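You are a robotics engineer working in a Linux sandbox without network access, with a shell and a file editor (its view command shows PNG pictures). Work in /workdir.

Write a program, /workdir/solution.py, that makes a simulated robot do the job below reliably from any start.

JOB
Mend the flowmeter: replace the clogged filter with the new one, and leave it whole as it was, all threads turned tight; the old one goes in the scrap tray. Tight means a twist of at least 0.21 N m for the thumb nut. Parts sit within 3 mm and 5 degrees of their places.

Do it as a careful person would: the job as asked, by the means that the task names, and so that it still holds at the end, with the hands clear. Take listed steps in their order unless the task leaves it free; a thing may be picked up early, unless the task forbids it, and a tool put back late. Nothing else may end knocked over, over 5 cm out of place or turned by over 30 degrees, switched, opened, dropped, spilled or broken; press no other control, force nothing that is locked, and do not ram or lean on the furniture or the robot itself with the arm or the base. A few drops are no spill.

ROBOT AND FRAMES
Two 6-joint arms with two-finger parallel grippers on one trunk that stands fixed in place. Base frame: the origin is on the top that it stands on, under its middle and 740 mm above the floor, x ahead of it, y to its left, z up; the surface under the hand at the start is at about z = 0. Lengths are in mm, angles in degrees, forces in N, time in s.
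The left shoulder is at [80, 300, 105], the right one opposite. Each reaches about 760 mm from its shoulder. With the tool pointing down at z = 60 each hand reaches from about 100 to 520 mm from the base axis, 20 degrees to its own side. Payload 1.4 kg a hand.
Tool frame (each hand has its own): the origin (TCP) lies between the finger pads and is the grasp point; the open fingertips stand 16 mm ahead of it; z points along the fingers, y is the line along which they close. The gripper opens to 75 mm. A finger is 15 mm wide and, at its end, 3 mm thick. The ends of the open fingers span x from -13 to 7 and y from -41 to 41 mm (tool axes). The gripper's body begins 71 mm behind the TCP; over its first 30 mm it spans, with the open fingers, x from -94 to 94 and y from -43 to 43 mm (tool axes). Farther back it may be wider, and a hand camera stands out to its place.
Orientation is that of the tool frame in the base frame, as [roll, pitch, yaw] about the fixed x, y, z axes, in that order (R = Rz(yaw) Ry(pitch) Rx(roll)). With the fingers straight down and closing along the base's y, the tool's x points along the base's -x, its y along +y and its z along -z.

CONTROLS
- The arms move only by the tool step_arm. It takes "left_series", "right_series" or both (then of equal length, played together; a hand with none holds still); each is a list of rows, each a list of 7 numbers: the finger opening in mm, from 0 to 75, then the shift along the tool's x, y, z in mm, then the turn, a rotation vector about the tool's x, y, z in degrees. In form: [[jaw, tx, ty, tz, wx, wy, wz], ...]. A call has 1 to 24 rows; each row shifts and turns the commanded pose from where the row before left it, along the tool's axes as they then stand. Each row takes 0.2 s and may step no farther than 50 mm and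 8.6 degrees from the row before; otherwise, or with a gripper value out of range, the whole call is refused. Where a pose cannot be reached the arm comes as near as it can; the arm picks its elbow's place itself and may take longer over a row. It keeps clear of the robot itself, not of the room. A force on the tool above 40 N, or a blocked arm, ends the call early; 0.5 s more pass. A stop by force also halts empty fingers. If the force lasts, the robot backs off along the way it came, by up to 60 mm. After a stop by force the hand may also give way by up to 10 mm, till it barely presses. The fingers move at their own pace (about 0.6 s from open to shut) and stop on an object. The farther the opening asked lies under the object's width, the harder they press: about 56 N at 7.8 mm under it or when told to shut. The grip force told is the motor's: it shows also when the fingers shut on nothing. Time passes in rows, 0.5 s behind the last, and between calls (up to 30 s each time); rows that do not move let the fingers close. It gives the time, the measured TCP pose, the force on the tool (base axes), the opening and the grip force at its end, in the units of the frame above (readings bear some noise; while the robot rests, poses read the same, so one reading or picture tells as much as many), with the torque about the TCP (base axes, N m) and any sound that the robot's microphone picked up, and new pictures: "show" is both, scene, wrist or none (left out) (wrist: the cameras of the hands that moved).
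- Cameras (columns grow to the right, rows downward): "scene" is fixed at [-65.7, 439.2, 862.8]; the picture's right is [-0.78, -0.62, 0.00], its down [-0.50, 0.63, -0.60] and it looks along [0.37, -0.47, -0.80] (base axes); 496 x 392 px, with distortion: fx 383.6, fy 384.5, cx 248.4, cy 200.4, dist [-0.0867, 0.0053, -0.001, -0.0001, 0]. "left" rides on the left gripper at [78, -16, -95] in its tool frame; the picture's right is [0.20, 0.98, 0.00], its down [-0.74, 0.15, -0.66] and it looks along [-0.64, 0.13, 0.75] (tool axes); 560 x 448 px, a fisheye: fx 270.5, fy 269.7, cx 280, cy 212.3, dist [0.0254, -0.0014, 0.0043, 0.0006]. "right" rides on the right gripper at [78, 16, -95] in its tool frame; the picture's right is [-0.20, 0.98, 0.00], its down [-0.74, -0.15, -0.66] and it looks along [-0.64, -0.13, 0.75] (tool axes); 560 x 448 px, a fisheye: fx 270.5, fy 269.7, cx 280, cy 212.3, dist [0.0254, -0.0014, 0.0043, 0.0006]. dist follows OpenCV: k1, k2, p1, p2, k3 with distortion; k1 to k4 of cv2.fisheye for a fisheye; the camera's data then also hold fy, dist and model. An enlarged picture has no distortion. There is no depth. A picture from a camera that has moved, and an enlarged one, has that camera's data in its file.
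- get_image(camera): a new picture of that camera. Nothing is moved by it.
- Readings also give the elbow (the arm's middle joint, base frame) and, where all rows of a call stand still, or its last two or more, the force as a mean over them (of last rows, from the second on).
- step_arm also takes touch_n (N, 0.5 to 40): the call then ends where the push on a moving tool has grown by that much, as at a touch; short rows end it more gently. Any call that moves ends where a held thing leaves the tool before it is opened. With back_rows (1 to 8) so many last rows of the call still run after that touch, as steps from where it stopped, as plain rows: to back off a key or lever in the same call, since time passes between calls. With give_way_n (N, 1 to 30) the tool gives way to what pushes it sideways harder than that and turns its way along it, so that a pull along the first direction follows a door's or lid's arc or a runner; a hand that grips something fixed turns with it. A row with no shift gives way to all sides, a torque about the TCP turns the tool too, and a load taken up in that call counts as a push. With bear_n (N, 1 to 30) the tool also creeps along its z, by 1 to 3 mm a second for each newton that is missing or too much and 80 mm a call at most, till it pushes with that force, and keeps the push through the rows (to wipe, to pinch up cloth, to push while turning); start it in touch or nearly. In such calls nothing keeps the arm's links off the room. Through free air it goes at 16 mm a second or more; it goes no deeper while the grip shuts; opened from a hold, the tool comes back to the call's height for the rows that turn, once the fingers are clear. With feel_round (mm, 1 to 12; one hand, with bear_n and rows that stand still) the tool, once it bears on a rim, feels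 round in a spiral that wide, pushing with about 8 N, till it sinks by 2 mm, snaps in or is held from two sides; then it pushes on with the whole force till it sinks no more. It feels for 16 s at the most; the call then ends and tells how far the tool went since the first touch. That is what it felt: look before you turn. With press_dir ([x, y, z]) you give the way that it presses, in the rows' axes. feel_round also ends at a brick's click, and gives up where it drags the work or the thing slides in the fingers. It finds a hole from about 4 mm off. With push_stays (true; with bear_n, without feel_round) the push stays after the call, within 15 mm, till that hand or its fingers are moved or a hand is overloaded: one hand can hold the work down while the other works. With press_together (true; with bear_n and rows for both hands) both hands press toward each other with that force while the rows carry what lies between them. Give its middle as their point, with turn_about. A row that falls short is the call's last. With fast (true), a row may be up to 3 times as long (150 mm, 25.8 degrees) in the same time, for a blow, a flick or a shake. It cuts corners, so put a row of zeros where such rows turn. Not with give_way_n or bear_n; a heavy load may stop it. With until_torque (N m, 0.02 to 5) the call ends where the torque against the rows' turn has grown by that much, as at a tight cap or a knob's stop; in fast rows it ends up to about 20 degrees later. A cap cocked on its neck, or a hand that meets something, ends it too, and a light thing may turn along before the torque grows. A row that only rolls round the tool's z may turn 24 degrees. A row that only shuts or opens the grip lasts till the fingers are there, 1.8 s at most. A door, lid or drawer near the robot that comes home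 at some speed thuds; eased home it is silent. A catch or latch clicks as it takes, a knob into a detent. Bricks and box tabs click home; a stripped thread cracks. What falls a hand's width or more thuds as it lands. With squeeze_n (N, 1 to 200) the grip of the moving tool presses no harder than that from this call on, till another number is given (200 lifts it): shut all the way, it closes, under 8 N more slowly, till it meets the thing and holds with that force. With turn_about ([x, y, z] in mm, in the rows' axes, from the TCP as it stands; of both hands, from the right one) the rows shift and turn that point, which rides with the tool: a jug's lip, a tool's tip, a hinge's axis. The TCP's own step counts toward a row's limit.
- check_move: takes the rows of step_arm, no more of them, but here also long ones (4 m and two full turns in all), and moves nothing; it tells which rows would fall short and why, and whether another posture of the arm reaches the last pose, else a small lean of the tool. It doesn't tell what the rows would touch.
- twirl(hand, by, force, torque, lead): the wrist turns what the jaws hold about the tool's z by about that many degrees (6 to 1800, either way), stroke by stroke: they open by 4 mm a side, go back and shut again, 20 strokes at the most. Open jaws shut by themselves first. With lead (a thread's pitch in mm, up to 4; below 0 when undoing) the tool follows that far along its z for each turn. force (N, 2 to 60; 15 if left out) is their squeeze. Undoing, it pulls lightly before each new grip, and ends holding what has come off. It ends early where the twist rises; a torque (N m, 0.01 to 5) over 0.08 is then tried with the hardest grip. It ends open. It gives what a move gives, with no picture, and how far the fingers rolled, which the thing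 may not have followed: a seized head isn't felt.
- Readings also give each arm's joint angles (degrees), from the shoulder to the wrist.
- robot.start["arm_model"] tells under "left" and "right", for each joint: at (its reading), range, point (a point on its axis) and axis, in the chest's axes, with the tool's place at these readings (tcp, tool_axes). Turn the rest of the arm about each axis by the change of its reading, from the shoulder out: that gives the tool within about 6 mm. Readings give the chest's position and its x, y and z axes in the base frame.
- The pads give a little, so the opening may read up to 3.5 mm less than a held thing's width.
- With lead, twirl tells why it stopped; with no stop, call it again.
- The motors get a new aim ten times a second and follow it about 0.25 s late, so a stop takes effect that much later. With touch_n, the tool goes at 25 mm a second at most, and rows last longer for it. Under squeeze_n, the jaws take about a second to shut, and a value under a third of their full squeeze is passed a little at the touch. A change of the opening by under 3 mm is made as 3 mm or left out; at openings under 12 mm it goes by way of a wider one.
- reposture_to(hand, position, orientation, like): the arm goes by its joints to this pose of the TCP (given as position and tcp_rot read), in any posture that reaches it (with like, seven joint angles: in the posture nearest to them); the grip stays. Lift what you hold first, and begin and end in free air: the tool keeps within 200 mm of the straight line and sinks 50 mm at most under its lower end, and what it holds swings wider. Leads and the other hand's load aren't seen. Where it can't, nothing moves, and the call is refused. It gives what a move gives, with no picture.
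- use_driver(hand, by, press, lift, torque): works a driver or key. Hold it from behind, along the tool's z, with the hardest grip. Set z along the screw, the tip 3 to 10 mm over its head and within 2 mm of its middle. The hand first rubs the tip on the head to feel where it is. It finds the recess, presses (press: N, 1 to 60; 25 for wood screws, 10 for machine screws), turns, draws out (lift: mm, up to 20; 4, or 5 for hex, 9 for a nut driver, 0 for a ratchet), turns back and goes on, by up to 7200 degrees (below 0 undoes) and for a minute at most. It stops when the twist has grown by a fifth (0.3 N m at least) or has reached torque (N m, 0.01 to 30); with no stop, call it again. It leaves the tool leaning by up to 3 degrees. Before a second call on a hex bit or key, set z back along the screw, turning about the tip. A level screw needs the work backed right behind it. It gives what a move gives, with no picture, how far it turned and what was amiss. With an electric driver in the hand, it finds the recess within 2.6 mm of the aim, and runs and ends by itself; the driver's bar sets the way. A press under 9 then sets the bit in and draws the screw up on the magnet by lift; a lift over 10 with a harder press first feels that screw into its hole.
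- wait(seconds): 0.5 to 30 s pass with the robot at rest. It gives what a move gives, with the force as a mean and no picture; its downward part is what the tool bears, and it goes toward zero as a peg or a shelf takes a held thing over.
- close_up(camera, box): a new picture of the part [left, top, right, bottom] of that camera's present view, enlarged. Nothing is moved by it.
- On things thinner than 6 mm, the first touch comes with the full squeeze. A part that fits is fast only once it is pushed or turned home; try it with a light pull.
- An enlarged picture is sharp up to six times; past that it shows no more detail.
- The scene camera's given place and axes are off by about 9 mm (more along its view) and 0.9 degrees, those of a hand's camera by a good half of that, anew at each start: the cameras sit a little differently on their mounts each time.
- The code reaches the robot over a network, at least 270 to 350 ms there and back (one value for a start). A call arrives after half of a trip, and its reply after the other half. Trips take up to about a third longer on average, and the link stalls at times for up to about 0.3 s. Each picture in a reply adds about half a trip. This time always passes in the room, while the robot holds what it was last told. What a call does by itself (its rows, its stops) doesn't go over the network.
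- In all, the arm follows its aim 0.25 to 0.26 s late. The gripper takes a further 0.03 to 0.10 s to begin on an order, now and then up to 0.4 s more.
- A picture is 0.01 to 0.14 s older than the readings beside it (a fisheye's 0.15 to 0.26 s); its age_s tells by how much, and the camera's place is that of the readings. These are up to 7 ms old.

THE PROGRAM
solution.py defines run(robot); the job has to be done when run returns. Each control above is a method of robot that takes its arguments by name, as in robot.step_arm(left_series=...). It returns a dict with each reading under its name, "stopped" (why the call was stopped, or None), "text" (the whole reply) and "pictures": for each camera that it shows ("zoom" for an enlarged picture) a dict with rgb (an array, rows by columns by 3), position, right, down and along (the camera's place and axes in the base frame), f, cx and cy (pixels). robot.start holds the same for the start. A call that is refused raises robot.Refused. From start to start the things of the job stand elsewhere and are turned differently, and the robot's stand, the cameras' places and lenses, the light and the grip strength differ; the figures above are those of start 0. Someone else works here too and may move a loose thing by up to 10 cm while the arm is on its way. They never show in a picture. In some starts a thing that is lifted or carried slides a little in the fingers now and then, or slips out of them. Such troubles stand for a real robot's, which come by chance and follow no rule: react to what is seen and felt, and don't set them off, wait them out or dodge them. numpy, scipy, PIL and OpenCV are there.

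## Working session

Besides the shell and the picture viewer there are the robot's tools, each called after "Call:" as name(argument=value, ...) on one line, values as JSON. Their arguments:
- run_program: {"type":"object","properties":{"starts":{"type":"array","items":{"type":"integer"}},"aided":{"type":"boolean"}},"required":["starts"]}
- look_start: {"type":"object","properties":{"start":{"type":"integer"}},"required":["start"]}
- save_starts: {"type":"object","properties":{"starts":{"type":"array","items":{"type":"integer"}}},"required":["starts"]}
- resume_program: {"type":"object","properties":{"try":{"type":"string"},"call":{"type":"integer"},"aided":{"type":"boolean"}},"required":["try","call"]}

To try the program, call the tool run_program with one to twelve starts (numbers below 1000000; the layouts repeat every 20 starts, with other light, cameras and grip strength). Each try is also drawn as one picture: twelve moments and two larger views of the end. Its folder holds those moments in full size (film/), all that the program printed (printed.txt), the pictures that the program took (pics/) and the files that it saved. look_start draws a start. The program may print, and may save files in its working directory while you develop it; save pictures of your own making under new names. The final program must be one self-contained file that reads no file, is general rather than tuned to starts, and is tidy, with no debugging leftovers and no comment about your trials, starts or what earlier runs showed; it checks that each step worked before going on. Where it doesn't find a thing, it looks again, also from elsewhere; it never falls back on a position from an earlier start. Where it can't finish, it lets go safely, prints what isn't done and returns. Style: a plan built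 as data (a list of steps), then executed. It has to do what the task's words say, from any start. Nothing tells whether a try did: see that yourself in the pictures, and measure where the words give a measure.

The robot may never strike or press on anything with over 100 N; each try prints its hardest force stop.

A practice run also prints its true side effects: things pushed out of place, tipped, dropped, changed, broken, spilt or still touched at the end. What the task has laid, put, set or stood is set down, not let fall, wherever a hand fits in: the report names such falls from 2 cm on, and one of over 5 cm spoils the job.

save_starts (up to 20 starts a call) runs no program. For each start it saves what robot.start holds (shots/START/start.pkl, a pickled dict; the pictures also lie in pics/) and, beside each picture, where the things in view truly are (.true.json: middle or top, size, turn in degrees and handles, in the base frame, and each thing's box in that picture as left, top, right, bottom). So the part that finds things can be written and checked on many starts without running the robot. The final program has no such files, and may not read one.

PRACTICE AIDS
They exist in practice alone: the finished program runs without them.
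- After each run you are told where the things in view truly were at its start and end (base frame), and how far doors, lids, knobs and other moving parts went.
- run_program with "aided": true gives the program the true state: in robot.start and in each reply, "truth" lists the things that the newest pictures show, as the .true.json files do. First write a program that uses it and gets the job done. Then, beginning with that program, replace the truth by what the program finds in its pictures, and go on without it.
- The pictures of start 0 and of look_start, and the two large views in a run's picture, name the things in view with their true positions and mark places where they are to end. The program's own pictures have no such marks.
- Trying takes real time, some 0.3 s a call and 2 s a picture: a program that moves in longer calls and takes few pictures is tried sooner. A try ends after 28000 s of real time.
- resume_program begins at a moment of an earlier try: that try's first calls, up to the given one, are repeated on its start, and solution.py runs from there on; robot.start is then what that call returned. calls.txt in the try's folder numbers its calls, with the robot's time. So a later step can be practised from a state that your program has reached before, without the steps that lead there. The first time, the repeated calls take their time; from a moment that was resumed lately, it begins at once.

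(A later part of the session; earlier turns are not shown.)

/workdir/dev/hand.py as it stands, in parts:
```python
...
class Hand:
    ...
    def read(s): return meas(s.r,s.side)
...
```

View /workdir/view/s2.png

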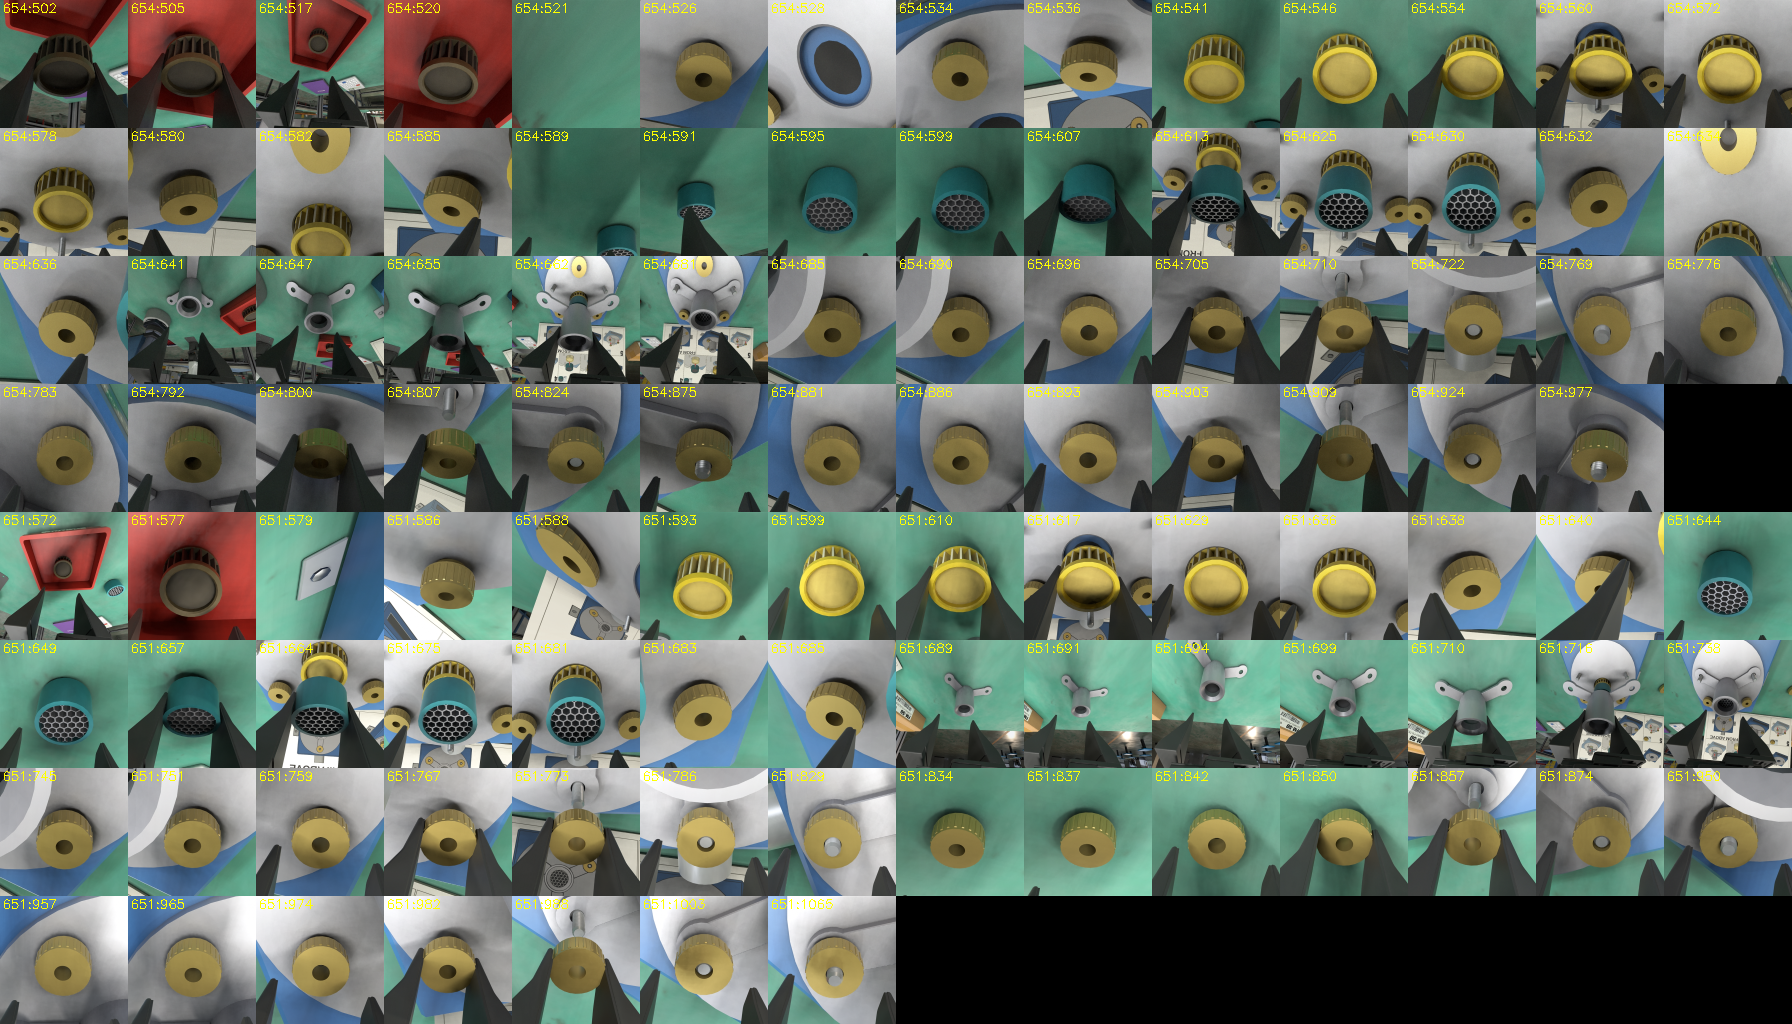

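```bash
cd /workdir && python3 - <<'E'
import glob,cv2,numpy as np,os
def load(s):
    fs=sorted(glob.glob(f'runs/062_start{s}/pics/*_zoom.png'),key=lambda f:int(os.path.basename(f).split('_')[0]))
    return fs,[cv2.cvtColor(cv2.resize(cv2.imread(f),(128,128)),cv2.COLOR_BGR2HSV).astype(int) for f in fs]
def tile(s,f):
    im=cv2.resize(cv2.imread(f),(104,104),interpolation=cv2.INTER_AREA)
    cv2.putText(im,f'{s}:'+os.path.basename(f).split('_')[0],(2,11),0,0.38,(0,255,255),1); return im
def last(v): v=np.array(v); return max(np.flatnonzero(v>=0.5*v.max()))
rows=[]
for s in range(868,880):
    fs,hs=load(s)
    r=last([(((h[...,0]<8)|(h[...,0]>172))&(h[...,1]>120)).mean() for h in hs])
    k=last([((abs(h[...,0]-92)<9)&(h[...,1]>100))[35:75,45:85].mean() for h in hs])
    pick=[r]+[min(i,len(fs)-1) for i in range(k-2,k+9)]+[-15,-8,-1]
    rows.append(np.hstack([tile(s,fs[i]) for i in pick]))
cv2.imwrite('view/final062.png',np.vstack(rows)); print('written')
E
```

```text
written
```

View /workdir/view/final062.png

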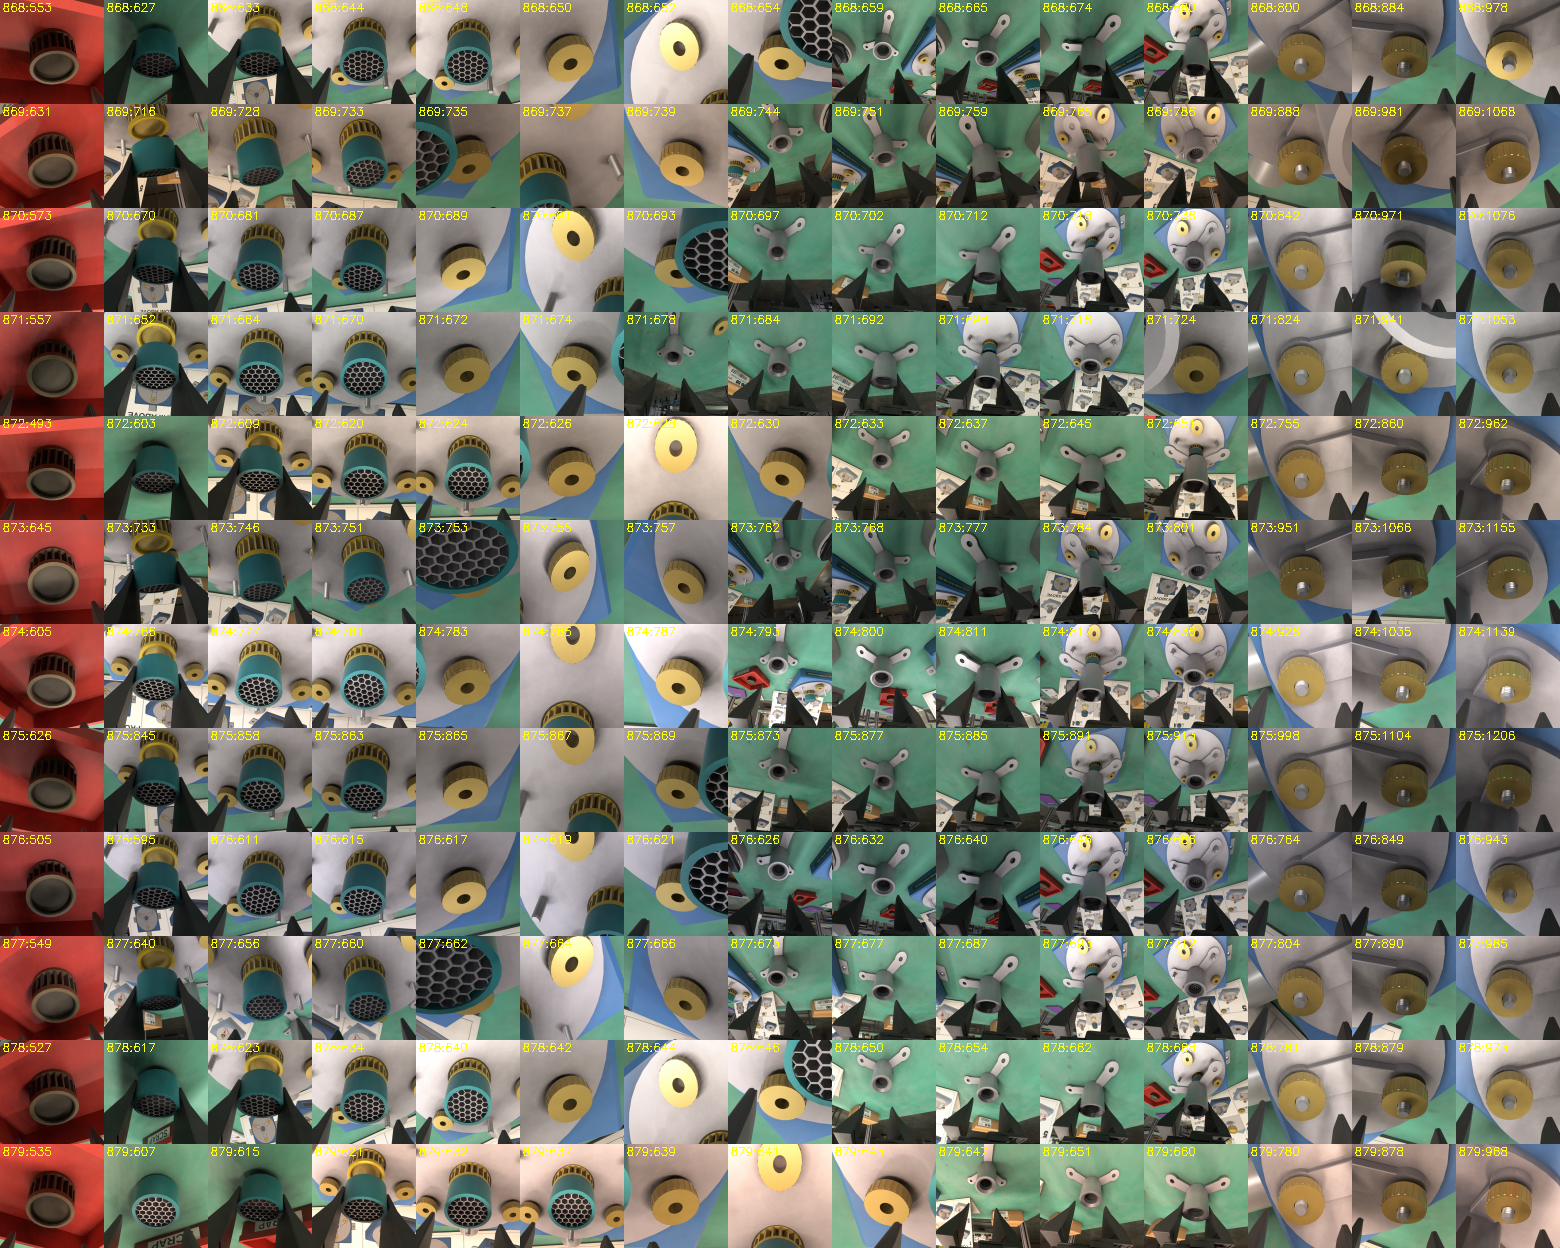

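```bash
cd /workdir && cmp solution.py runs/062_start879/solution.py && echo "identical to the tested file" && wc -l solution.py && grep -n "^import\|^from" solution.py
```

```text
identical to the tested file
1781 solution.py
8:import re
9:from contextlib import suppress
10:from dataclasses import dataclass, field, replace
11:from functools import cache
12:from itertools import product
14:import cv2
15:import numpy as np
16:from scipy.ndimage import binary_closing, distance_transform_edt, gaussian_filter1d, map_coordinates, maximum_filter
17:from scipy.spatial import ConvexHull
18:from scipy.spatial.transform import Rotation
```

```bash
cd /workdir && wc -l solution.py && cmp solution.py dev/sol_061_standalone.py && echo identical && python -c "import ast;ast.parse(open('solution.py').read());print('parses')" && grep -nE "open\(|truth|pickle|np\.load|imread|imwrite" solution.py | head
```

```text
1781 solution.py
identical
parses
```

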